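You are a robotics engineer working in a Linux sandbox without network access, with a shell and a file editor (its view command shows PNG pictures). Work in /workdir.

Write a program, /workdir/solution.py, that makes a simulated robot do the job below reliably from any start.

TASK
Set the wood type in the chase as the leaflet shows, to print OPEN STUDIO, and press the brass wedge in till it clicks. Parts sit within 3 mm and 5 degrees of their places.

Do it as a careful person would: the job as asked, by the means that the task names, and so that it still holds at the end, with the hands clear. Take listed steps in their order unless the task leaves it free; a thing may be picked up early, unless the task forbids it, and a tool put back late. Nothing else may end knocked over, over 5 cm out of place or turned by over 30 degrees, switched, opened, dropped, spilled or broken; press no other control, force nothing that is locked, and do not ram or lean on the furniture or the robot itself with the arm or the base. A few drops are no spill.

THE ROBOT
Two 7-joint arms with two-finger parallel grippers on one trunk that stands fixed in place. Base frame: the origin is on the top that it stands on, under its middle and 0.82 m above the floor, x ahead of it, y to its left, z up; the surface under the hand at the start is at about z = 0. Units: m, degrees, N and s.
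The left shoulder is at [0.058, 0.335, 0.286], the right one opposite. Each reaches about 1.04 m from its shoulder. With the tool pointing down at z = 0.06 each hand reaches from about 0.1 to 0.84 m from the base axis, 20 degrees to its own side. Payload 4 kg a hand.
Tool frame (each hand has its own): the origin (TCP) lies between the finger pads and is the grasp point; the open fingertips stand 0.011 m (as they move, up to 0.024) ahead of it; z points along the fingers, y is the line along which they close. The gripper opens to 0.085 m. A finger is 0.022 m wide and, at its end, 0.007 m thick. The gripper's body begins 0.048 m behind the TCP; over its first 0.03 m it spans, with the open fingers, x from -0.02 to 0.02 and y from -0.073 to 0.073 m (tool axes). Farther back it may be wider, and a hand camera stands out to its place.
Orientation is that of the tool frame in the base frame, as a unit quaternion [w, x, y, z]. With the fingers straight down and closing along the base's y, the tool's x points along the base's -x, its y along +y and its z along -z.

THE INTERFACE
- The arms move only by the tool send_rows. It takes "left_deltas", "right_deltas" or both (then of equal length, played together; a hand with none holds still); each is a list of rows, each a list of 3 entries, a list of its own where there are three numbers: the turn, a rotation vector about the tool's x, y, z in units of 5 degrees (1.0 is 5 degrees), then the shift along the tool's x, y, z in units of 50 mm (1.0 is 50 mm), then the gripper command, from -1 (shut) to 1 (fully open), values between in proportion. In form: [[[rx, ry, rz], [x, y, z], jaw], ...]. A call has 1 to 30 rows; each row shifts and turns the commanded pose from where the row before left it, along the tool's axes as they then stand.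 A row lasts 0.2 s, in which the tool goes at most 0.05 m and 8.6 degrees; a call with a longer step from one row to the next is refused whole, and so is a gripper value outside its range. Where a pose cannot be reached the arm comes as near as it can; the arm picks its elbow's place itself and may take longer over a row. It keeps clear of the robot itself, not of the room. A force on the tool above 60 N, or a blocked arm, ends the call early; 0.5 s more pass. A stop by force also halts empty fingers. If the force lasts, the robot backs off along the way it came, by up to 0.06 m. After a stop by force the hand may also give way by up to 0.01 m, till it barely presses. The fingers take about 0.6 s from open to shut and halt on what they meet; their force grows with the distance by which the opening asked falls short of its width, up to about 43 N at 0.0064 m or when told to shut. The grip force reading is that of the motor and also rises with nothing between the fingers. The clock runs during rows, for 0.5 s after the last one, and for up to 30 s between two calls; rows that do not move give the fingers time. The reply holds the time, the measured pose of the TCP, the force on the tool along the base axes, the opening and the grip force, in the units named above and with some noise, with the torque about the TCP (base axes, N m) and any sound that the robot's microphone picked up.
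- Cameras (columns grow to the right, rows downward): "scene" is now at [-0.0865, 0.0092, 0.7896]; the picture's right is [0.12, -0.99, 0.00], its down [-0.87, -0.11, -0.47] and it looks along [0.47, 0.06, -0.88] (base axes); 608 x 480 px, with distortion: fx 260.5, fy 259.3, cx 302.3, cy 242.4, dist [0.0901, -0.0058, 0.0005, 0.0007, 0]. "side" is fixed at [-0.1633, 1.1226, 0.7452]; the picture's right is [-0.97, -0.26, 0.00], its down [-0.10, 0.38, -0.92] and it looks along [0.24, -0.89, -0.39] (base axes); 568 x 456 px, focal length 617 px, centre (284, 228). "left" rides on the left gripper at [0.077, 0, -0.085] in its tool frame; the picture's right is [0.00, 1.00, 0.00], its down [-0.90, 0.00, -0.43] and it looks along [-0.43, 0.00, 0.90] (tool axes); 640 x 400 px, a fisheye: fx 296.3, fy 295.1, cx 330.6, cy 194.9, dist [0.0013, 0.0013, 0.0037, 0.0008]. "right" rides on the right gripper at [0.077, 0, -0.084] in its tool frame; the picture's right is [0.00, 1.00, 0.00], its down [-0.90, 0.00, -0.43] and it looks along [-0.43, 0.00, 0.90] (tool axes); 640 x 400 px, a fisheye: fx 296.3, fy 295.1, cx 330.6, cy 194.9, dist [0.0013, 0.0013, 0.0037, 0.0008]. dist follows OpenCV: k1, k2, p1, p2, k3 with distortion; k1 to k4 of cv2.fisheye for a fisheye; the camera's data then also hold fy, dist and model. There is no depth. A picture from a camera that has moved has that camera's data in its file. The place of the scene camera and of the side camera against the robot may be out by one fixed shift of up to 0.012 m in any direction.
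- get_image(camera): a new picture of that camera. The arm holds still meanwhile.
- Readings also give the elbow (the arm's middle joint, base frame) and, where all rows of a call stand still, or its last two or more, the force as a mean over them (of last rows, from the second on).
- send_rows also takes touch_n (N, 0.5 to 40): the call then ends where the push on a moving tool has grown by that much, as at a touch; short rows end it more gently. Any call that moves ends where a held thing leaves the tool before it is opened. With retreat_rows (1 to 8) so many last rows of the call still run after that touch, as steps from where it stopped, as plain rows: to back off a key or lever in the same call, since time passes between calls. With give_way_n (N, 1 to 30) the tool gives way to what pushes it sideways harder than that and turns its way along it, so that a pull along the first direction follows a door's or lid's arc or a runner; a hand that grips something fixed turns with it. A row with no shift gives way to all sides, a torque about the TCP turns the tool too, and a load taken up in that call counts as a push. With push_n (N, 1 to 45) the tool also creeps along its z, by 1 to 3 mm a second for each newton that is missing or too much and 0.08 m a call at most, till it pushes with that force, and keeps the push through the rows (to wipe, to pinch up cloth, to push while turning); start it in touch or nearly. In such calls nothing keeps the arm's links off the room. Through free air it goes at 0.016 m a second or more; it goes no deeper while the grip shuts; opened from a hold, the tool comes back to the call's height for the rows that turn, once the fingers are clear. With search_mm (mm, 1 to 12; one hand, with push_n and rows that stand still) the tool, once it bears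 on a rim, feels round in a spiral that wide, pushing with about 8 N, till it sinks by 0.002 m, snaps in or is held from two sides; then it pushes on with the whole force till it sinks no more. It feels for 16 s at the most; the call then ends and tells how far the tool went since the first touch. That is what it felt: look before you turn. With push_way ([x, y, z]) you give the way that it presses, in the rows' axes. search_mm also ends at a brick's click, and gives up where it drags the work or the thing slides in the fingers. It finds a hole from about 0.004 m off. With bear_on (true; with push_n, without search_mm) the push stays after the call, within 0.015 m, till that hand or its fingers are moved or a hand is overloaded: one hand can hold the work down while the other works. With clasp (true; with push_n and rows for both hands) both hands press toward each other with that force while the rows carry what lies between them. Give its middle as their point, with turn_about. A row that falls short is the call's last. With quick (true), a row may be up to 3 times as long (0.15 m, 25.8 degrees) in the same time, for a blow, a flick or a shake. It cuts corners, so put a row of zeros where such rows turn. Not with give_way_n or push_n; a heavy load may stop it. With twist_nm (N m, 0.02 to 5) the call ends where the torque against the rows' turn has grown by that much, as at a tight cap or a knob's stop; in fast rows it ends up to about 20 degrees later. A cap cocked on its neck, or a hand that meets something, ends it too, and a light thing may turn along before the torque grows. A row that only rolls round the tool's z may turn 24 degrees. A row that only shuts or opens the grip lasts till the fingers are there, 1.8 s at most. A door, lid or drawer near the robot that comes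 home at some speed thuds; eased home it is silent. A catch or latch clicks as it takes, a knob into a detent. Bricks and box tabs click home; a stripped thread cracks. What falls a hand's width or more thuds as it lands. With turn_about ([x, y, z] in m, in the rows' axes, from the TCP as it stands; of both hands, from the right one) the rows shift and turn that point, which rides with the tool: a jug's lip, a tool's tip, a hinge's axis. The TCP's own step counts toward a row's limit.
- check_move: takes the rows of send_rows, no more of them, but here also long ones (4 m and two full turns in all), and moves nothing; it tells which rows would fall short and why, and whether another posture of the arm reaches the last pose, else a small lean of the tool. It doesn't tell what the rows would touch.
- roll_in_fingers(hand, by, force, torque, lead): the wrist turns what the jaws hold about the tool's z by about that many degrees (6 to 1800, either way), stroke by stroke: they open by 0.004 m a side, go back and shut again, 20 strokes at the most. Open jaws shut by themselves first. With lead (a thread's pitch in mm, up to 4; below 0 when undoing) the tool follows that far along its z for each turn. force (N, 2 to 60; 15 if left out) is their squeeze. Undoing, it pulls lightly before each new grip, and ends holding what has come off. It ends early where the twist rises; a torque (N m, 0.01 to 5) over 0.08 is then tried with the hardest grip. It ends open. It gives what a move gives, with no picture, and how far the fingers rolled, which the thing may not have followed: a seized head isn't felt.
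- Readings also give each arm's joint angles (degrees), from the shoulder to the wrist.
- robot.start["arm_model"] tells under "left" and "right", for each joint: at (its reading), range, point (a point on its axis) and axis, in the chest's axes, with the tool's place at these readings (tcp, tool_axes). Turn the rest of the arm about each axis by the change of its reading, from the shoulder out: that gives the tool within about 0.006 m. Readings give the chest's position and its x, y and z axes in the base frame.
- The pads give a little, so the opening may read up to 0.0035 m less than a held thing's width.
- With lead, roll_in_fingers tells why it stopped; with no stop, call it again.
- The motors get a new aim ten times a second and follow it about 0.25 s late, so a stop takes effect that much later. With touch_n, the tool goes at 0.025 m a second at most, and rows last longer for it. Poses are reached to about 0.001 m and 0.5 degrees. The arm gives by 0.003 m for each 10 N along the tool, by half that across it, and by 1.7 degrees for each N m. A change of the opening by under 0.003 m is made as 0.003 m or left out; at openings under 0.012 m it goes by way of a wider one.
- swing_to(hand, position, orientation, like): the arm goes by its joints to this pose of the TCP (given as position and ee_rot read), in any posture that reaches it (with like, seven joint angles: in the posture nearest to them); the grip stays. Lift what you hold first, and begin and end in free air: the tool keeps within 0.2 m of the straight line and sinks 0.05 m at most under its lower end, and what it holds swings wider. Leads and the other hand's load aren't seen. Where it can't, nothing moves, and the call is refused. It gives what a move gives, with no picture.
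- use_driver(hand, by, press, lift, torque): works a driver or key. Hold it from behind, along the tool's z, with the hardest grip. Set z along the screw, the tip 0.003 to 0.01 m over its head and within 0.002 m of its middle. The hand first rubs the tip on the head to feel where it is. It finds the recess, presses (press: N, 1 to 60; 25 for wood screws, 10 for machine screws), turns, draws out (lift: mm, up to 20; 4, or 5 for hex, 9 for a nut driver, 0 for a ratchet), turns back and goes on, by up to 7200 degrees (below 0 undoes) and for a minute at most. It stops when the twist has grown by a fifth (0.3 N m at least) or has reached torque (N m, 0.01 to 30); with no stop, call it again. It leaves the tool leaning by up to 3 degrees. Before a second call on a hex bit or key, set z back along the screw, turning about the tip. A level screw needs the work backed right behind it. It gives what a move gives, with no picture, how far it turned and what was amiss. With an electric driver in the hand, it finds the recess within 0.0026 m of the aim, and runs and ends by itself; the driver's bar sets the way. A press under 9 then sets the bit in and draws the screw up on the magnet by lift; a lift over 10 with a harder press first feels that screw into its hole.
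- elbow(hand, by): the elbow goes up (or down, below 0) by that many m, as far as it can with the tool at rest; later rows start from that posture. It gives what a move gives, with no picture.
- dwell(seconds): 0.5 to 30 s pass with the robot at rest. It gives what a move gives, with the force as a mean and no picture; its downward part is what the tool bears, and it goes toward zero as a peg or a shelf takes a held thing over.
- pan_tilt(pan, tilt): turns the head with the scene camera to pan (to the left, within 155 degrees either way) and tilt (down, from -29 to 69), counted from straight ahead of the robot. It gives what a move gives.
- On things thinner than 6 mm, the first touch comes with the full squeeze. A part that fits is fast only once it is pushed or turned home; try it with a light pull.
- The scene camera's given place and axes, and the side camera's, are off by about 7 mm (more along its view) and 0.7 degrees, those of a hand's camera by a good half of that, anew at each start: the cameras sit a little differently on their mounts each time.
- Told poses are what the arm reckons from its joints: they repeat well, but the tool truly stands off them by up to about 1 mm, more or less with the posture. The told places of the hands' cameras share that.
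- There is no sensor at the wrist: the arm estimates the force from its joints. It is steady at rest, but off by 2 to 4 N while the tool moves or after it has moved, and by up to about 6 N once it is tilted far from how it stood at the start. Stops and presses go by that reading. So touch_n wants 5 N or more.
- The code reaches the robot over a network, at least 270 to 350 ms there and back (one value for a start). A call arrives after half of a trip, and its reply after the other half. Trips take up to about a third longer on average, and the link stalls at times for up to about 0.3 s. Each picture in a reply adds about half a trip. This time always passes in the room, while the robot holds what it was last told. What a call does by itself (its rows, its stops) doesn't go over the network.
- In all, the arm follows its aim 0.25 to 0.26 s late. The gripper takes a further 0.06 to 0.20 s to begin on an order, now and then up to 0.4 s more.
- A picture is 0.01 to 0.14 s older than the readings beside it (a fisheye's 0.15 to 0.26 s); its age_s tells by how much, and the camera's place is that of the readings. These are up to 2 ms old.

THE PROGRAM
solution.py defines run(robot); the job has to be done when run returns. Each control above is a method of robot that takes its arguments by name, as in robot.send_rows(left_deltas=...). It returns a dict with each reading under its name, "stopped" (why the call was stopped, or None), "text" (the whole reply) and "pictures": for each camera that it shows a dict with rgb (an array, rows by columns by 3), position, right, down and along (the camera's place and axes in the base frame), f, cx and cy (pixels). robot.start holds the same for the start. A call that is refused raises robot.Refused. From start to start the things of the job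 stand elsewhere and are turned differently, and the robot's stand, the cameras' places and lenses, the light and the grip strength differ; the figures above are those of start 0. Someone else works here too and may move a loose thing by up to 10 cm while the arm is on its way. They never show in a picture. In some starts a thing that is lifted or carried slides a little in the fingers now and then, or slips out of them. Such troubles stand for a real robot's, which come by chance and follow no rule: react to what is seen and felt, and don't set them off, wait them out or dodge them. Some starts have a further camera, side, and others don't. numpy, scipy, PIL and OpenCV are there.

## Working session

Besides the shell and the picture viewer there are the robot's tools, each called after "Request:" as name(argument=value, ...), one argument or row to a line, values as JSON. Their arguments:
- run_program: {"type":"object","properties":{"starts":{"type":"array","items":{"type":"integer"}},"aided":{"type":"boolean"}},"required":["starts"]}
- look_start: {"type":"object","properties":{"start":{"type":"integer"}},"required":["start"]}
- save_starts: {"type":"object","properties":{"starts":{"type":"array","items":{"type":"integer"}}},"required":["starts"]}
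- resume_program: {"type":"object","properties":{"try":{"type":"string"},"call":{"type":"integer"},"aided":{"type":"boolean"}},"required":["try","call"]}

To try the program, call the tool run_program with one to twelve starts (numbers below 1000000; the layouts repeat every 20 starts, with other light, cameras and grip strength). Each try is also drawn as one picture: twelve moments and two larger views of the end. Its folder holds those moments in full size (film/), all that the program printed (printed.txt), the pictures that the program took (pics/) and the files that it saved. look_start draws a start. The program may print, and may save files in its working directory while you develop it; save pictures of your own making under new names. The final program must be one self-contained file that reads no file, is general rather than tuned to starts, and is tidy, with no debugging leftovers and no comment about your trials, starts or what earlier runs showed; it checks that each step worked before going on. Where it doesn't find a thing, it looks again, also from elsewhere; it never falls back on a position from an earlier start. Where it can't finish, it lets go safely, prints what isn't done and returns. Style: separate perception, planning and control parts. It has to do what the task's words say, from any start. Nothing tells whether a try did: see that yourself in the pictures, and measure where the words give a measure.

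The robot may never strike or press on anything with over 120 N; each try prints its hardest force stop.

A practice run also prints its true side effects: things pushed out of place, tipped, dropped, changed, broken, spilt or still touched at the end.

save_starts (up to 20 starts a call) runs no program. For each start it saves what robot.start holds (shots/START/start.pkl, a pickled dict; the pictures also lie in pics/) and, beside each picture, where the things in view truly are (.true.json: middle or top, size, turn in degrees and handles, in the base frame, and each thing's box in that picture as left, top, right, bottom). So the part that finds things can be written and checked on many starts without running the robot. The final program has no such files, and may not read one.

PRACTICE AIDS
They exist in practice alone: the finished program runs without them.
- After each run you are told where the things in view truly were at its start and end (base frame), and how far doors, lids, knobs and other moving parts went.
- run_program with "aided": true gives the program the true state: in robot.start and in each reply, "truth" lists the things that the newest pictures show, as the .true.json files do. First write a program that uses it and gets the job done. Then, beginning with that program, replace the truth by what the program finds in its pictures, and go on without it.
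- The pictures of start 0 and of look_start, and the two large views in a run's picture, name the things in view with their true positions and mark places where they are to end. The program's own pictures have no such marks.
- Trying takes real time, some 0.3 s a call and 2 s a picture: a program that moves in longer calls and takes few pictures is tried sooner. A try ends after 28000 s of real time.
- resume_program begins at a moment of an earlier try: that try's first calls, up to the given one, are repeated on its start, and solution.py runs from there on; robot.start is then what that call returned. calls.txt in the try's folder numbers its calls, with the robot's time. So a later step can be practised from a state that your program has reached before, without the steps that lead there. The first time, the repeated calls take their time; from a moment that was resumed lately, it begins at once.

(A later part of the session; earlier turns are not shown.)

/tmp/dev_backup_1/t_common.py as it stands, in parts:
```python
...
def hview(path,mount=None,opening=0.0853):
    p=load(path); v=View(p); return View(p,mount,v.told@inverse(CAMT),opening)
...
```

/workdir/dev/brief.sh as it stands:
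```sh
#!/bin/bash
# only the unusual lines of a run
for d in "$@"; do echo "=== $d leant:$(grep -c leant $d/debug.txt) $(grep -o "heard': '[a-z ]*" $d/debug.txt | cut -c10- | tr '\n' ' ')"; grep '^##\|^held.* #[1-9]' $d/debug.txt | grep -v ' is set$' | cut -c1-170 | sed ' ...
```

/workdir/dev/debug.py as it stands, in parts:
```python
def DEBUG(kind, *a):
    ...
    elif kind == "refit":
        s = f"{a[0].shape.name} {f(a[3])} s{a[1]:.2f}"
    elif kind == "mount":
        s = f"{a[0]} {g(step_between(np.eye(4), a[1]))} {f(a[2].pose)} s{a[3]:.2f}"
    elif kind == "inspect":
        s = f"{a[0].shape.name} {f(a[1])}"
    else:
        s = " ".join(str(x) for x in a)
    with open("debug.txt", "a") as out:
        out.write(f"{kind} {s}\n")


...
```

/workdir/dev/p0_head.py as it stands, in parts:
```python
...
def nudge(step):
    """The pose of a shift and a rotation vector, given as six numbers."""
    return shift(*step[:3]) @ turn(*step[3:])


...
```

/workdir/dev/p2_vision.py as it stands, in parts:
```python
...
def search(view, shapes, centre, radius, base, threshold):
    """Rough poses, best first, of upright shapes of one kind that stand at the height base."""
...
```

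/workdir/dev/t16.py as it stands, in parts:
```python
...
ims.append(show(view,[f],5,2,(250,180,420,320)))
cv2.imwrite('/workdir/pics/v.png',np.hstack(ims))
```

Request:
run_program(
  starts=[8,21,22,23],
)

```text
start 8: the program ran to its end; ended at 925 s after 593 calls; force stops 0; side effects: none; picture: runs/013_start8/film.png
truly, at the start (base frame, m): type chase middle [0.255, 0.131, 0.034], turned -92.0 degrees; letter o block middle [0.264, 0.351, 0.038], turned -92.0 degrees; letter p block middle [0.34, 0.478, 0.038], turned -92.0 degrees; letter e block middle [0.189, 0.289, 0.038], turned -92.0 degrees; letter n block middle [0.266, 0.416, 0.038], turned -92.0 degrees; letter s block middle [0.197, 0.484, 0.038], turned -92.0 degrees; letter t block middle [0.333, 0.283, 0.038], turned -92.0 degrees; letter u block middle [0.338, 0.413, 0.038], turned -92.0 degrees; letter d block middle [0.194, 0.419, 0.038], turned -92.0 degrees; letter i block middle [0.261, 0.286, 0.038], turned -92.0 degrees; letter o block middle [0.192, 0.354, 0.038], turned -92.0 degrees; end spacer middle [0.319, -0.046, 0.036], turned -92.0 degrees; spacing strip middle [0.24, -0.128, 0.036], turned -92.0 degrees; locking wedge middle [0.176, -0.126, 0.037], turned -92.0 degrees; type setting leaflet middle [0.488, 0.039, 0.143], turned -94.0 degrees; filbert brush middle [0.598, 0.403, 0.144], turned 126.0 degrees
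truly, at the end (base frame, m): type chase middle [0.256, 0.131, 0.034], turned -92.0 degrees; letter o block middle [0.241, 0.2, 0.042], turned -92.0 degrees; letter p block middle [0.293, 0.092, 0.042], turned -92.0 degrees; letter e block middle [0.294, 0.122, 0.042], turned -92.0 degrees; letter n block middle [0.295, 0.152, 0.042], turned -92.0 degrees; letter s block middle [0.236, 0.064, 0.042], turned -92.0 degrees; letter t block middle [0.237, 0.094, 0.042], turned -92.0 degrees; letter u block middle [0.238, 0.124, 0.042], turned -92.0 degrees; letter d block middle [0.239, 0.154, 0.042], turned -92.0 degrees; letter i block middle [0.24, 0.176, 0.042], turned -92.0 degrees; letter o block middle [0.292, 0.062, 0.042], turned -92.0 degrees; end spacer middle [0.297, 0.189, 0.04], turned -92.0 degrees; spacing strip middle [0.267, 0.131, 0.04], turned -92.0 degrees; locking wedge middle [0.207, 0.133, 0.042], turned -92.0 degrees; tube cap middle [0.236, 0.571, 0.021], turned 91.0 degrees; paint tube middle [0.188, 0.642, 0.011], turned 91.0 degrees
truly, parts that move: medium bottle pump slides from 0 (shut) to 14 (open) mm: -0 at the start, -0 to -0 on the way, -0 at the end; hair dryer power switch turns from 0 (shut) to 50 (open) degrees: -0 at the start, -0 to -0 on the way, -0 at the end
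moving O to a place within better reach
another try: the fingers missed O
moving O to a place within better reach
O is set
P is set
E is set
moving N to a place within better reach
N is set
spacer is set
strip is set
moving S to a place within better reach
S is set
T is set
moving U to a place within better reach
another try: U has been moved
U is set
moving D to a place within better reach
D is set
another try: I met something on its way into the chase
another try: I is not where it was
I is set
O is set
strip is no longer in its place
strip is set
OPEN STUDIO is set and the wedge has clicked home

start 21: the program ran to its end; ended at 652 s after 413 calls; force stops 0; side effects: none; picture: runs/013_start21/film.png
truly, at the start (base frame, m): type chase middle [0.292, 0.147, 0.034], turned -89.0 degrees; letter o block middle [0.288, 0.367, 0.038], turned -89.0 degrees; letter p block middle [0.358, 0.498, 0.038], turned -89.0 degrees; letter e block middle [0.217, 0.301, 0.038], turned -89.0 degrees; letter n block middle [0.287, 0.432, 0.038], turned -89.0 degrees; letter s block middle [0.214, 0.496, 0.038], turned -89.0 degrees; letter t block middle [0.361, 0.303, 0.038], turned -89.0 degrees; letter u block middle [0.359, 0.433, 0.038], turned -89.0 degrees; letter d block middle [0.215, 0.431, 0.038], turned -89.0 degrees; letter i block middle [0.289, 0.302, 0.038], turned -89.0 degrees; letter o block middle [0.216, 0.366, 0.038], turned -89.0 degrees; end spacer middle [0.365, -0.027, 0.036], turned -89.0 degrees; spacing strip middle [0.291, -0.113, 0.036], turned -89.0 degrees; locking wedge middle [0.226, -0.114, 0.037], turned -89.0 degrees; medium bottle pump middle [0.66, 0.535, 0.163], slid to -0.0 (shut 0.0, open 0.014); type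 setting leaflet middle [0.518, 0.001, 0.143], turned -84.0 degrees
truly, at the end (base frame, m): type chase middle [0.292, 0.147, 0.034], turned -89.0 degrees; letter o block middle [0.332, 0.08, 0.042], turned -89.0 degrees; letter p block middle [0.331, 0.11, 0.042], turned -89.0 degrees; letter e block middle [0.331, 0.14, 0.042], turned -89.0 degrees; letter n block middle [0.33, 0.17, 0.042], turned -89.0 degrees; letter s block middle [0.275, 0.079, 0.042], turned -89.0 degrees; letter t block middle [0.258, 0.109, 0.042], turned -89.0 degrees; letter u block middle [0.359, 0.433, 0.038], turned -89.0 degrees; letter d block middle [0.215, 0.431, 0.038], turned -89.0 degrees; letter i block middle [0.289, 0.302, 0.038], turned -89.0 degrees; letter o block middle [0.216, 0.366, 0.038], turned -89.0 degrees; end spacer middle [0.33, 0.208, 0.04], turned -89.0 degrees; spacing strip middle [0.303, 0.147, 0.04], turned -89.0 degrees; locking wedge middle [0.226, -0.114, 0.037], turned -89.0 degrees; tube cap middle [0.238, 0.571, 0.021], turned 91.0 degrees; paint tube middle [0.238, 0.642, 0.011], turned 91.0 degrees
truly, parts that move: medium bottle pump slides from 0 (shut) to 14 (open) mm: -0 at the start, -0 to -0 on the way, -0 at the end
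moving O to a place within better reach
O is set
P is set
E is set
N is set
spacer is set
strip is set
moving S to a place within better reach
S is set
another try: T has been moved
another try: T has been moved
another try: T has been moved
another try: T has been moved
not done, because T would not go into its place; still to be set: T, U, D, I, O, wedge

start 22: the program ran to its end; ended at 289 s after 171 calls; force stops 0; side effects: none; picture: runs/013_start22/film.png
truly, at the start (base frame, m): type chase middle [0.281, 0.081, 0.034], turned -88.0 degrees; letter o block middle [0.273, 0.301, 0.038], turned -88.0 degrees; letter p block middle [0.34, 0.434, 0.038], turned -88.0 degrees; letter e block middle [0.204, 0.234, 0.038], turned -88.0 degrees; letter n block middle [0.271, 0.366, 0.038], turned -88.0 degrees; letter s block middle [0.197, 0.428, 0.038], turned -88.0 degrees; letter t block middle [0.348, 0.239, 0.038], turned -88.0 degrees; letter u block middle [0.343, 0.369, 0.038], turned -88.0 degrees; letter d block middle [0.199, 0.363, 0.038], turned -88.0 degrees; letter i block middle [0.276, 0.236, 0.038], turned -88.0 degrees; letter o block middle [0.201, 0.298, 0.038], turned -88.0 degrees; end spacer middle [0.358, -0.091, 0.036], turned -88.0 degrees; spacing strip middle [0.286, -0.179, 0.036], turned -88.0 degrees; locking wedge middle [0.221, -0.181, 0.037], turned -88.0 degrees; type setting leaflet middle [0.518, -0.035, 0.143], turned -93.0 degrees; letter l block middle [0.345, 0.304, 0.038], turned -88.0 degrees
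truly, at the end (base frame, m): type chase middle [0.281, 0.081, 0.034], turned -88.0 degrees; letter o block middle [0.322, 0.015, 0.042], turned -88.0 degrees; letter p block middle [0.321, 0.047, 0.042], turned -89.0 degrees; letter e block middle [0.319, 0.094, 0.042], turned -87.0 degrees; letter n block middle [0.29, -0.065, 0.038], turned -87.0 degrees; letter s block middle [0.197, 0.428, 0.038], turned -88.0 degrees; letter t block middle [0.348, 0.239, 0.038], turned -88.0 degrees; letter u block middle [0.343, 0.369, 0.038], turned -88.0 degrees; letter d block middle [0.199, 0.363, 0.038], turned -88.0 degrees; letter i block middle [0.276, 0.236, 0.038], turned -88.0 degrees; letter o block middle [0.201, 0.298, 0.038], turned -88.0 degrees; end spacer middle [0.358, -0.091, 0.036], turned -88.0 degrees; spacing strip middle [0.286, -0.179, 0.036], turned -88.0 degrees; locking wedge middle [0.221, -0.181, 0.037], turned -88.0 degrees; paint tube middle [0.238, 0.592, 0.011], turned 91.0 degrees; tube cap middle [0.238, 0.521, 0.021], turned 91.0 degrees
truly, parts that move: hair dryer power switch turns from 0 (shut) to 50 (open) degrees: -0 at the start, -0 to -0 on the way, -0 at the end
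O is set
P is set
E is set
moving N to a place within better reach
another try: N met something on its way into the chase
E is no longer in its place
not done, because E is out of reach; still to be set: E, N, spacer, strip, S, T, U, D, I, O, wedge

start 23: the program ran to its end; ended at 643 s after 399 calls; force stops 0; side effects: none; picture: runs/013_start23/film.png
truly, at the start (base frame, m): type chase middle [0.298, -0.072, 0.034], turned -87.0 degrees; letter o block middle [0.288, 0.148, 0.038], turned -87.0 degrees; letter p block middle [0.354, 0.281, 0.038], turned -87.0 degrees; letter e block middle [0.219, 0.08, 0.038], turned -87.0 degrees; letter n block middle [0.285, 0.213, 0.038], turned -87.0 degrees; letter s block middle [0.211, 0.275, 0.038], turned -87.0 degrees; letter t block middle [0.363, 0.086, 0.038], turned -87.0 degrees; letter u block middle [0.357, 0.216, 0.038], turned -87.0 degrees; letter d block middle [0.213, 0.21, 0.038], turned -87.0 degrees; letter i block middle [0.291, 0.083, 0.038], turned -87.0 degrees; letter o block middle [0.216, 0.145, 0.038], turned -87.0 degrees; end spacer middle [0.376, -0.243, 0.036], turned -87.0 degrees; spacing strip middle [0.304, -0.332, 0.036], turned -87.0 degrees; locking wedge middle [0.239, -0.334, 0.037], turned -87.0 degrees; type setting leaflet middle [0.542, -0.21, 0.143], turned -85.0 degrees; filbert brush middle [0.648, 0.203, 0.144], turned 126.0 degrees
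truly, at the end (base frame, m): type chase middle [0.298, -0.072, 0.034], turned -88.0 degrees; letter o block middle [0.34, -0.138, 0.042], turned -88.0 degrees; letter p block middle [0.339, -0.108, 0.042], turned -87.0 degrees; letter e block middle [0.337, -0.078, 0.042], turned -87.0 degrees; letter n block middle [0.336, -0.048, 0.042], turned -87.0 degrees; letter s block middle [0.284, -0.14, 0.042], turned -88.0 degrees; letter t block middle [0.283, -0.11, 0.042], turned -87.0 degrees; letter u block middle [0.281, -0.08, 0.042], turned -87.0 degrees; letter d block middle [0.28, -0.05, 0.042], turned -87.0 degrees; letter i block middle [0.279, -0.028, 0.042], turned -87.0 degrees; letter o block middle [0.278, -0.005, 0.042], turned -87.0 degrees; end spacer middle [0.334, -0.01, 0.04], turned -87.0 degrees; spacing strip middle [0.309, -0.071, 0.04], turned -87.0 degrees; locking wedge middle [0.25, -0.074, 0.042], turned -87.0 degrees; sponge middle [0.273, -0.525, 0.018]; paint rag middle [0.271, -0.648, 0.001], its own corners [[0.203, -0.574, 0.001], [0.199, -0.712, 0.001], [0.337, -0.72, 0.001], [0.34, -0.582, 0.001]], 100% lying open
O is set
P is set
E is set
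N is set
spacer is set
strip is set
S is set
T is set
U is set
D is set
I is set
O is set
strip is no longer in its place
strip is set
OPEN STUDIO is set and the wedge has clicked home
```

```bash
cd /workdir; dev/brief.sh runs/013*; echo; grep -n 'S is set' runs/013_start21/debug.txt; awk '/S is set/{f=1} f' runs/013_start21/debug.txt | grep -v '^check\|^refit' | sed 's/ J\[.*//; s/ tilt 0\.[0-9]//' | grep -v '^hit [^T]' | head -40 | cut -c1-150
```

```text
=== runs/013_start21 leant:0 
## moving O|## moving S|## another try: T has been moved|## another try: T has been moved|## another try: T has been moved|## another try: T has been moved|## not done, because T would not go into its place; still to be set: T, U, D, I, O, wedge|
=== runs/013_start22 leant:0 
## moving N|held N [2.9, 0.2, -2.0, -0.1, -1.3, 0.1] s0.59 #1|held N [3.7, 0.1, -2.5, -0.1, -2.3, 0.1] s0.54 #2|held N [6.4, 0.0, -5.3, -0.0, -2.9, 0.0] s0.51 #3|held N [-3.2, -0.2, 4.5, 0.0, -0.7, 0.1] s0.74 #4|## another try: N met something on its way into the chase|## E is no longer in its place|## not done, because E is out of reach; still to be set: E, N, spacer, strip, S, T, U, D, I, O, wedge|
=== runs/013_start23 leant:0 snap 
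## strip is no longer in its place|## OPEN STUDIO is set and the wedge has clicked home|
=== runs/013_start8 leant:2 snap 
## moving O|## another try: the fingers missed O|## moving O|held O [-0.0, -2.0, -2.5, -1.3, -0.0, -0.0] s0.54 #1|## moving N|held N [2.7, 0.0, -1.9, -0.1, -0.6, 0.1] s0.61 #1|held N [3.5, 0.0, -2.4, -0.1, -1.8, 0.1] s0.62 #2|held N [6.1, 0.1, -4.9, -0.1, -3.1, 0.1] s0.58 #3|held N [-3.2, 0.0, 4.1, -0.1, -0.3, 0.1] s0.58 #4|held N [4.0, -0.1, -1.4, -0.0, -7.3, 0.0] s0.62 #6|held N [6.1, -0.0, -3.2, -0.0, -9.0, 0.1] s0.60 #7|held N [-2.7, 0.1, 2.2, -0.0, 7.7, -0.0] s0.52 #12|## moving S|## moving U|held U [-2.5, -0.0, -2.4, -0.0, 1.7, -0.0] s0.63 #1|held U [-5.7, -0.0, -5.2, -0.0, 3.8, -0.0] s0.63 #3|held U [-5.4, -0.0, -4.5, -0.0, 4.6, -0.0] s0.62 #7|held U [-7.6, -0.0, -0.7, 0.0, 14.1, -0.0] s0.54 #8|held U [5.6, -0.1, -1.8, 0.0, -13.6, 0.0] s0.70 #12|held U [2.7, 0.0, -4.8, 0.0, -12.0, 0.0] s0.56 #13|held U [8.6, 0.0, 1.3, -0.0, -15.3, -0.0] s0.72 #16|## another try: U has been moved|## moving D|held I [0.5, -0.0, -5.6, 0.0, 0.4, -0.0] s0.50 #1|held I [-5.3, 0.0, 1.3, 0.0, 1.5, -0.0] s0.50 #4|held I [4.1, -0.0, 1.6, -0.0, -12.3, 0.0] s0.52 #6|held I [4.5, -0.0, -4.3, 0.0, -11.9, -0.0] s0.50 #7|held I [-1.3, -0.0, 2.6, 0.0, -10.8, -0.0] s0.50 #10|held I [-6.2, 0.0, -1.8, 0.0, 10.8, -0.0] s1.00 #12|## another try: I met something on its way into the chase|## another try: I is not where it was|held O [1.8, 0.0, -2.9, 0.0, -0.7, -0.0] s0.60 #1|held O [5.0, 0.1, -5.9, -0.0, -2.9, -0.0] s0.52 #3|held O [-3.8, -0.1, 3.3, 0.0, -0.7, -0.0] s0.55 #4|held O [5.8, 0.1, -4.3, -0.0, -10.9, -0.0] s0.53 #7|held O [9.2, -0.0, -6.9, 0.0, -14.6, -0.0] s0.52 #9|held O [-4.2, -0.1, 1.8, 0.0, 8.7, -0.0] s0.62 #12|## strip is no longer in its place|## OPEN STUDIO is set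 and the wedge has clicked home|

462:## S is set
## S is set
move 455.4 l [319.9, 174.2, 105.5] e[-0.3, -0.2, 0.5] F[1.3, -4.5, 2.3] w64.0   
move 457.3 l [360.6, 302.9, 104.9] e[-0.5, 0.8, -0.1] F[1.4, -3.3, -0.2] w64.0   
move 458.9 l [360.6, 302.3, 105.1] e[-0.5, 0.2, 0.1] F[0.6, -3.6, -0.5] w64.0 elbow -0.066  
hit T [360.9 302.8 26.1] yaw -89.08 s0.92 ncc0.81 r0.96
move 460.8 l [360.7, 302.6, 86.7] e[-0.2, -0.2, 0.1] F[0.8, -2.2, 4.6] w54.0   
move 462.8 l [360.2, 302.6, 60.4] e[-0.7, -0.2, -0.2] F[0.8, -2.6, 1.9] w54.0 {'touch_n': 7}  
move 464.7 l [361.3, 303.0, 60.9] e[0.4, 0.2, 0.3] F[0.1, -1.6, 1.3] w40.0   
move 466.1 l [360.4, 303.1, 105.5] e[-0.5, 0.3, 0.5] F[0.2, -2.9, -0.4] w40.0   
move 467.8 l [316.9, 220.8, 105.0] e[0.4, -0.3, -0.0] F[0.9, -3.1, 1.1] w40.0   
move 469.6 l [257.7, 111.8, 105.1] e[0.3, -0.3, 0.1] F[-0.3, -2.3, 1.6] w40.0   
move 471.1 l [257.9, 112.3, 105.1] e[0.5, 0.2, 0.1] F[1.2, -3.4, 1.5] w40.0 elbow 0.045  
held T [-0.0, 0.1, 0.6, -0.0, 0.0, -0.0] s0.72 #0
chase [291.1 146.5 26.0] yaw -89.05 s0.87
move 472.7 l [257.4, 111.5, 95.9] e[-0.2, 0.1, 0.1] F[-0.4, -3.4, 2.8] w40.0   
move 475.1 l [257.9, 111.7, 65.4] e[0.3, 0.3, 0.1] F[1.1, -3.2, 1.5] w40.0 {'touch_n': 7}  
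move 476.3 l [258.1, 108.1, 65.3] e[0.4, 1.2, -0.0] F[0.5, 1.0, 3.2] w40.0 {'touch_n': 7}  
move 477.4 l [258.1, 108.1, 64.8] e[0.4, 0.7, 1.4] F[0.8, 0.0, 4.5] w40.0 {'touch_n': 7}  
move 478.6 l [257.9, 107.8, 63.7] e[0.2, 0.4, 0.3] F[0.9, -2.4, 0.7] w42.8   
move 480.0 l [258.0, 106.9, 85.7] e[0.3, -0.5, 0.3] F[1.4, -3.2, 1.2] w42.8   
move 481.8 l [271.2, 108.6, 95.1] e[-0.2, 0.2, 0.1] F[-0.8, -4.7, 2.2] w80.0   
chase [290.9 146.6 26.1] yaw -89.13 s0.84
hit T [257.5 108.0 30.6] yaw -88.92 s0.81 ncc0.64 r0.57
hit T [250.0 108.3 30.0] yaw 91.09 s0.55 ncc0.57 r0.71
inspect T [37.7 -41.6 -0.1] yaw -179.77
move 485.0 l [268.8, 109.2, 105.3] e[0.2, 0.8, 0.3] F[-0.3, -3.9, 2.4] w64.0   
move 486.6 l [266.2, 108.3, 105.0] e[0.4, -0.1, -0.0] F[0.6, -3.4, 2.4] w64.0   
move 488.2 l [263.0, 108.6, 105.0] e[0.0, 0.2, -0.0] F[1.5, -2.0, 1.4] w64.0   
move 489.9 l [260.5, 108.4, 105.1] e[0.3, 0.1, 0.1] F[0.5, -2.6, -0.2] w64.0   
move 491.5 l [260.0, 108.6, 105.2] e[-0.2, 0.3, 0.2] F[-0.3, -3.7, 3.3] w64.0 elbow -0.071  
move 493.1 l [257.9, 108.2, 105.7] e[0.5, -0.1, 0.7] F[-0.1, -2.8, 2.4] w64.0   
move 494.9 l [253.0, 108.7, 104.7] e[-0.7, 0.4, -0.3] F[0.0, -2.8, 0.9] w64.0   
move 496.3 l [253.2, 108.8, 104.8] e[-0.5, 0.5, -0.2] F[0.1, -4.4, 2.6] w64.0 elbow -0.061  
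move 498.1 l [250.0, 108.7, 105.1] e[0.0, 0.4, 0.1] F[1.8, -1.7, 1.4] w64.0   
hit T [250.2 106.9 29.9] yaw 91.06 s0.57 ncc0.79 r0.87
hit T [257.4 107.3 30.4] yaw -88.86 s0.80 ncc0.79 r0.97
## another try: T has been moved
move 500.1 l [250.1, 108.7, 105.2] e[0.1, 0.3, 0.2] F[1.9, -1.6, 1.4] w64.0   
move 502.1 l [250.8, 106.5, 123.7] e[0.8, 0.0, -0.2] F[-1.0, -2.4, -0.2] w84.8   
move 503.7 l [250.0, 104.6, 142.6] e[0.0, 0.1, -0.2] F[0.4, -0.9, 1.0] w84.8   
```

```bash
cd /workdir; awk '/P is set/{f=1} f' runs/013_start22/debug.txt | grep -v '^check\|^hit' | sed 's/ J\[.*//; s/ tilt 0\.[0-9]//' | grep -v '^move.* e\[.*w[0-9.]*  *$' | head -60 | cut -c1-190
```

```text
## P is set
move 182.2 l [314.3, 282.8, 143.9] e[0.5, 0.1, -0.2] F[2.3, -0.9, -0.7] w84.8 elbow -0.071  
move 186.2 l [298.9, 349.2, 155.1] e[1.0, -0.9, -0.2] F[1.1, 0.1, -0.8] w84.8 elbow -0.104  
move 189.5 l [240.1, 451.0, 172.5] e[0.5, -0.3, 0.4] F[2.1, 0.4, -0.4] w84.8 elbow -0.082  
move 201.7 r [206.4, 234.1, 54.3] e[1.7, 0.9, 0.5] F[-1.0, -1.3, 0.2] w54.1 {'touch_n': 7}  
held E [0.5, 0.4, 0.1, -0.1, 0.2, 0.0] s0.80 #0
chase [282.2 81.0 25.8] yaw -87.49 s0.79
move 211.7 r [303.7, 78.4, 59.2] e[-0.2, 0.0, 0.3] F[0.5, -2.1, -0.5] w39.9 {'touch_n': 7}  
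move 212.9 r [304.3, 74.6, 59.8] e[0.2, 1.0, 0.9] F[0.4, 1.0, -0.7] w39.9 {'touch_n': 7}  
move 213.9 r [304.4, 74.6, 58.2] e[0.3, 0.5, 1.2] F[1.3, 0.5, 1.4] w39.9 {'touch_n': 7}  
chase [282.1 80.7 26.2] yaw -87.53 s0.74
refit O [68.6 39.0 0.0] yaw -0.12 s0.84
refit P [38.2 39.1 -0.0] yaw -0.19 s0.95
inspect E [8.0 22.8 0.4] yaw 0.21
move 221.7 r [317.7, 74.6, 60.5] e[0.3, 0.3, 0.1] F[0.6, -0.8, 0.4] w80.1 {'touch_n': 7}  
move 224.0 r [336.7, 75.7, 61.2] e[-0.2, 0.6, 0.8] F[-1.9, -0.6, -1.0] w80.4 {'touch_n': 7}  
chase [282.4 80.3 26.2] yaw -87.55 s0.76
refit O [68.6 39.0 0.0] yaw -0.39 s0.82
refit P [38.2 39.0 0.0] yaw 0.28 s0.88
inspect E [7.6 39.1 0.1] yaw 0.26
## E is set
## moving N to a place within better reach
move 234.3 r [272.3, 363.2, 53.3] e[0.6, -0.2, -0.9] F[1.2, -0.3, 0.1] w54.1 {'touch_n': 7}  
held N [-0.2, 0.2, 0.6, -0.2, -0.1, 0.2] s0.98 #0
move 245.0 r [288.9, -65.9, 53.8] e[0.5, -0.6, 0.7] F[-0.3, -0.2, -0.1] w39.9 {'touch_n': 7} stopped in row 6 (right hand): the force on the tool changed by as much as was asked; the command
move 253.7 r [289.4, -62.6, 53.2] e[-0.2, 0.2, -0.4] F[-1.0, -1.5, -1.8] w54.1 {'touch_n': 7}  
held N [0.1, 0.2, 0.9, -0.1, -0.1, 0.1] s0.60 #0
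held N [2.9, 0.2, -2.0, -0.1, -1.3, 0.1] s0.59 #1
held N [3.7, 0.1, -2.5, -0.1, -2.3, 0.1] s0.54 #2
held N [6.4, 0.0, -5.3, -0.0, -2.9, 0.0] s0.51 #3
held N [-3.2, -0.2, 4.5, 0.0, -0.7, 0.1] s0.74 #4
chase [282.1 80.6 26.0] yaw -87.57 s0.81
move 263.9 r [303.1, 104.7, 57.3] e[-0.2, 0.7, 2.7] F[-0.4, -1.4, 4.8] w39.9 {'touch_n': 7}  
move 265.1 r [303.0, 103.2, 57.5] e[-0.5, 4.2, 2.9] F[0.0, 4.5, 3.3] w39.9 {'touch_n': 7}  
## another try: N met something on its way into the chase
move 272.4 r [289.9, -64.9, 56.7] e[-0.0, 1.4, 8.2] F[0.1, -1.8, 1.1] w39.9 {'touch_n': 7} stopped in row 6 (right hand): the force on the tool changed by as much as was asked; the commanded
chase [282.4 80.6 25.6] yaw -87.52 s0.97
chase [282.4 81.0 25.9] yaw -87.52 s0.86
refit O [68.4 38.5 0.0] yaw -0.69 s0.95
refit P [36.8 38.8 0.0] yaw -0.73 s0.89
refit E [-10.8 38.6 0.0] yaw 0.20 s0.97
## E is no longer in its place
## not done, because E is out of reach; still to be set: E, N, spacer, strip, S, T, U, D, I, O, wedge
```

```bash
cd /workdir; cat > dev/mont.py <<'E'
import sys,cv2,numpy as np
# mont.py cols scale crop(l,t,r,b) files...
cols=int(sys.argv[1]); sc=float(sys.argv[2]); l,t,r,b=map(int,sys.argv[3].split(',')); ims=[]
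for f in sys.argv[4:]:
    im=cv2.imread(f)[t:b,l:r]; im=cv2.resize((255*(im/255)**.75).astype('uint8'),None,fx=sc,fy=sc,interpolation=cv2.INTER_CUBIC)
    cv2.putText(im,f.split('/')[-3][4:]+' '+f.split('/')[-1][:5],(4,16),0,.5,(255,255,255),1); ims.append(im)
while len(ims)%cols: ims.append(ims[0]*0)
cv2.imwrite('/workdir/pics/v.png',np.vstack([np.hstack(ims[i:i+cols]) for i in range(0,len(ims),cols)]))
E
python3 - <<'E'
s=open('/workdir/dev/debug.py').read()
s=s.replace('''    with open("debug.txt", "a")''','''    if kind in ("held", "chase", "hit"):
        s += f" @{getattr(a[2], 'number', '')}"
    with open("debug.txt", "a")''')
open('/workdir/dev/debug.py','w').write(s)
E
head -3 runs/013_start22/calls.txt | cut -c1-200; grep get_image runs/013_start22/calls.txt | tail -6 | cut -c1-100; ls runs/013_start22/pics/*.png | tail -6; echo; grep get_image runs/013_start21/calls.txt | awk '$0~/ 4[78][0-9]\.| 49[0-9]\.| 5[01][0-9]\./' | cut -c1-100; grep leant runs/013_start8/debug.txt | cut -c1-420; grep -B3 'held I.*#1 *$' runs/013_start8/debug.txt | cut -c1-150; grep 'refit strip\|hit strip' runs/013_start23/debug.txt | tail -5
```

```text
1 6.0 s send_rows
2 12.1 s swing_to
3 17.1 s send_rows
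136 230.8 s get_image
142 241.3 s get_image
149 250.1 s get_image
155 259.6 s get_image
167 278.3 s get_image
170 283.1 s get_image
runs/013_start22/pics/165_right.png
runs/013_start22/pics/172_right.png
runs/013_start22/pics/179_right.png
runs/013_start22/pics/186_right.png
runs/013_start22/pics/199_right.png
runs/013_start22/pics/202_right.png

292 471.4 s get_image
300 482.1 s get_image
311 498.5 s get_image
325 518.3 s get_image
move 730.1 l [256.9, 118.1, 253.6] e[2.1, 2.0, 3.6] F[0.0, 0.0, 0.5] w84.8 elbow 0.084 stopped (left hand): the arm was blocked (upper arm on something outside); the commanded pose is now the measu {'the left upper arm leant on something, up to 95 N': '', 'hardest press of base, trunk or arm so far': '95 N', 'stops so far': 1} J[-22, 28, -97, 115, 31, 72, 4] E[0.23, 0.41, 0.66]
move 736.6 l [241.4, 252.8, 240.4] e[1.2, 2.4, 3.7] F[0.5, -1.0, 0.6] w84.8   {'the left upper arm leant on something, up to 52 N': '', 'hardest press of base, trunk or arm so far': '95 N', 'stops so far': 1} J[-55, 40, -122, 128, 35, 78, 7] E[0.2, 0.56, 0.61]
move 679.5 r [260.9, 291.2, 104.8] e[-0.4, 0.1, -0.2] F[0.5, -1.2, -0.5] w40.0    J[58, 63, -41, 50, 37, 77, -2] E[0.26, -0.02, 0.48]
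move 681.3 r [222.7, 185.7, 105.0] e[-0.3, -0.0, -0.0] F[1.5, -0.8, -0.1] w40.0    J[50, 50, -43, 82, 37, 62, -12] E[0.27, -0.09, 0.56]
held I [0.2, -0.0, 0.2, -0.0, 0.0, 0.0] s0.52 #0
held I [0.5, -0.0, -5.6, 0.0, 0.4, -0.0] s0.50 #1
hit strip [308.9 -69.6 30.9] yaw 92.34 tilt 0.1 s0.80 ncc0.73 r0.8
hit strip [308.8 -70.6 31.0] yaw -87.93 tilt 0.1 s0.96 ncc0.80 r0.96
hit strip [268.9 -70.9 29.8] yaw 91.34 tilt 0.0 s0.50 ncc0.53 rNone
refit strip [0.1 11.2 0.0] yaw 0.53 tilt 0.0 s1.00
refit strip [0.1 11.2 0.0] yaw 0.29 tilt 0.1 s1.00
```

```bash
cd /workdir; cat >> dev/t_common.py <<'E'
def pic_at(run,t):
    d=glob.glob(f'/workdir/runs/{run}*')[0]
    times=[float(l.split()[1]) for l in open(d+'/calls.txt') if 'get_image' in l]
    pics=[p for p in sorted(glob.glob(d+'/pics/*.png')) if not os.path.basename(p).startswith('000')]
    return pics[next((i for i,x in enumerate(times) if x>=t),-1)]
def run_mount(run,hand):
    import re
    d=glob.glob(f'/workdir/runs/{run}*')[0]
    m=[l for l in open(d+'/debug.txt') if l.startswith('mount '+hand)][-1]
    return nudge(np.array(json.loads(re.search(r'\[.*?\]',m).group(0)))/[1e3,1e3,1e3,57.3,57.3,57.3])
def rview(run,t,opening=0.085):
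    p=pic_at(run,t); return hview(p,run_mount(run,'left' if 'left' in p else 'right'),opening)
E
cat > dev/mont.py <<'E'
from t_common import *
# mont.py cols scale crop(l,t,r,b) run:time...
cols=int(sys.argv[1]); sc=float(sys.argv[2]); l,t,r,b=map(int,sys.argv[3].split(',')); ims=[]
for a in sys.argv[4:]:
    run,tt=a.split(':'); f=pic_at(run,float(tt))
    im=cv2.imread(f)[t:b,l:r]; im=cv2.resize((255*(im/255)**.75).astype('uint8'),None,fx=sc,fy=sc,interpolation=cv2.INTER_CUBIC)
    cv2.putText(im,a+' '+f.split('/')[-1][:5],(4,16),0,.5,(255,255,255),1); ims.append(im)
while len(ims)%cols: ims.append(ims[0]*0)
cv2.imwrite('/workdir/pics/v.png',np.vstack([np.hstack(ims[i:i+cols]) for i in range(0,len(ims),cols)]))
E
cd dev; python3 mont.py 3 1.6 200,80,470,340 013_start22:259 013_start22:278 013_start22:283 013_start21:482 013_start21:518 013_start8:681
```

```text
(no output)
```

View /workdir/pics/v.png

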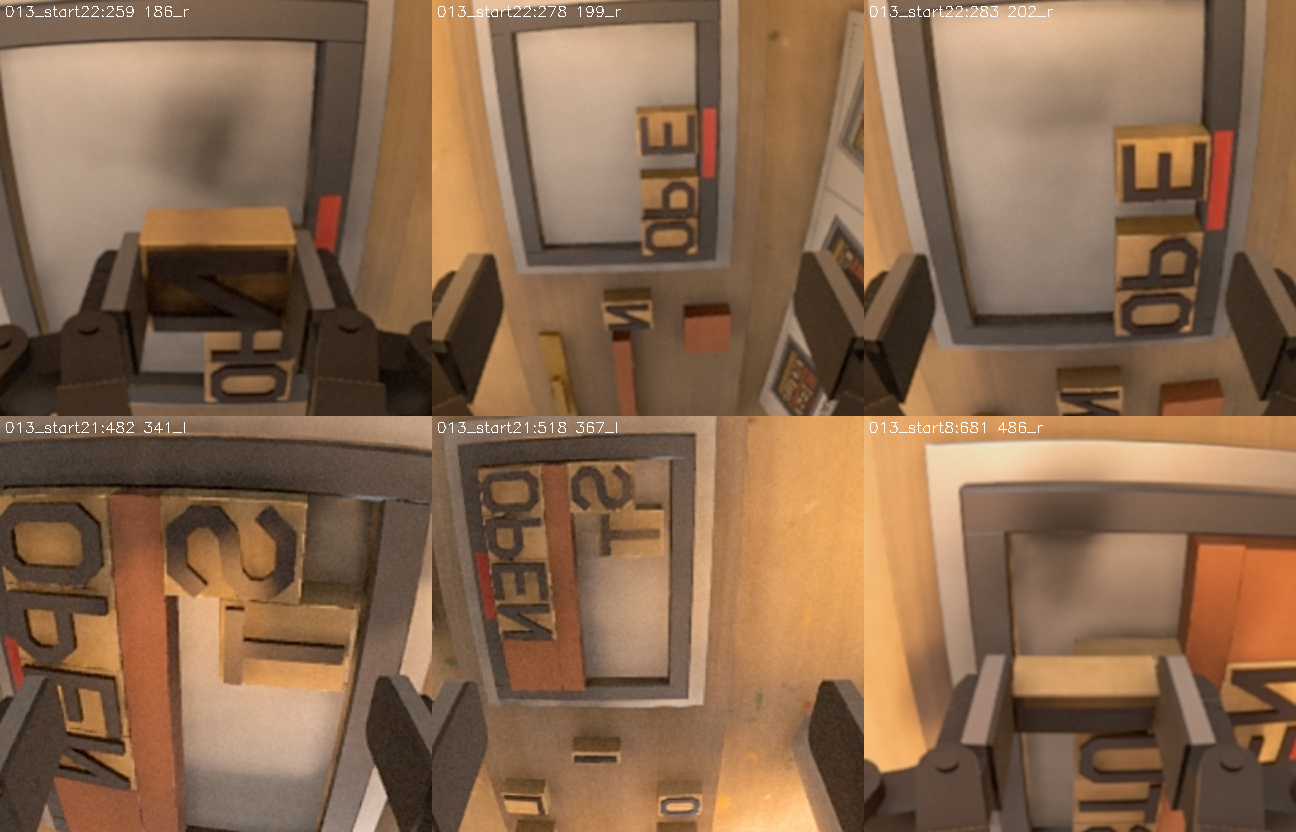

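```bash
cd /workdir; grep -B32 -m1 'strip is no longer' runs/013_start23/debug.txt | grep -v '^check' | sed 's/ J\[.*//; s/ tilt 0\.[0-9]//' | cut -c1-110; grep -B8 -m1 'leant' runs/013_start8/debug.txt | grep ^move | sed 's/ e\[.*w[0-9]*\.[0-9]//; s/{.*}//; s/stopped.*measu//' | cut -c1-150
```

```text
refit N [-21.9 39.2 0.0] yaw 0.30 s0.93
refit spacer [-58.9 39.2 0.0] yaw 0.08 s0.86
refit strip [0.6 11.5 -0.0] yaw 0.36 s0.00
refit T [38.8 -17.4 -0.0] yaw 0.02 s0.68
refit U [8.5 -17.4 -0.0] yaw 0.03 s0.84
refit D [-21.7 -17.4 0.0] yaw -0.11 s0.86
refit I [-43.8 -17.2 -0.0] yaw 0.20 s0.81
inspect O [-67.1 -17.6 0.1] yaw -0.23
## O is set
move 505.3 r [297.6, -56.5, 140.1] e[-0.1, 0.2, 0.1] F[0.5, 1.2, 0.3] w85.0   
chase [297.9 -71.6 26.1] yaw -87.83 s0.82
refit O [68.4 39.3 -0.0] yaw -0.29 s0.80
refit P [38.2 39.3 -0.0] yaw 0.25 s0.99
refit E [8.1 39.2 0.0] yaw 0.15 s0.94
refit N [-22.1 39.2 -0.0] yaw 0.14 s0.98
refit spacer [-58.9 39.0 -0.0] yaw 0.12 s1.00
refit strip [0.6 11.5 0.0] yaw 0.36 s0.00
refit S [68.4 -17.3 -0.0] yaw 0.17 s0.89
refit T [38.3 -17.2 -0.0] yaw -0.21 s0.97
refit U [8.1 -17.2 0.0] yaw 0.01 s0.82
refit D [-22.1 -17.4 -0.0] yaw -0.33 s0.87
refit I [-44.1 -17.1 -0.0] yaw -0.02 s0.93
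refit O [-67.2 -17.6 -0.0] yaw -0.39 s0.91
move 508.9 r [289.3, -90.5, 170.8] e[-0.1, -0.4, 0.8] F[-0.6, 1.3, -0.4] w85.0   
chase [298.2 -71.7 25.7] yaw -87.85 s0.96
refit strip [0.6 11.5 0.0] yaw 0.36 s0.00
move 513.1 r [306.5, -30.6, 170.6] e[-0.2, -0.3, 0.6] F[0.4, -1.0, -0.2] w85.0   
chase [297.9 -71.6 26.0] yaw -87.79 s0.95
refit strip [0.6 11.5 0.0] yaw 0.36 s0.00
## strip is no longer in its place
move 726.6 l [249.1, 259.0, 249.3]    J[-60, 38, -121, 126, 32, 78, 16] E[0.17, 0.56, 0.62]
move 728.4 l [254.8, 115.6, 250.3]    J[-23, 24, -92, 115, 26, 68, 11] E[0.21, 0.4, 0.67]
move 730.1 l [256.9, 118.1, 253.6] elbow 0.084   J[-22, 28, -97, 115, 31, 72, 4] E[0.23, 0.41, 0.66]
```

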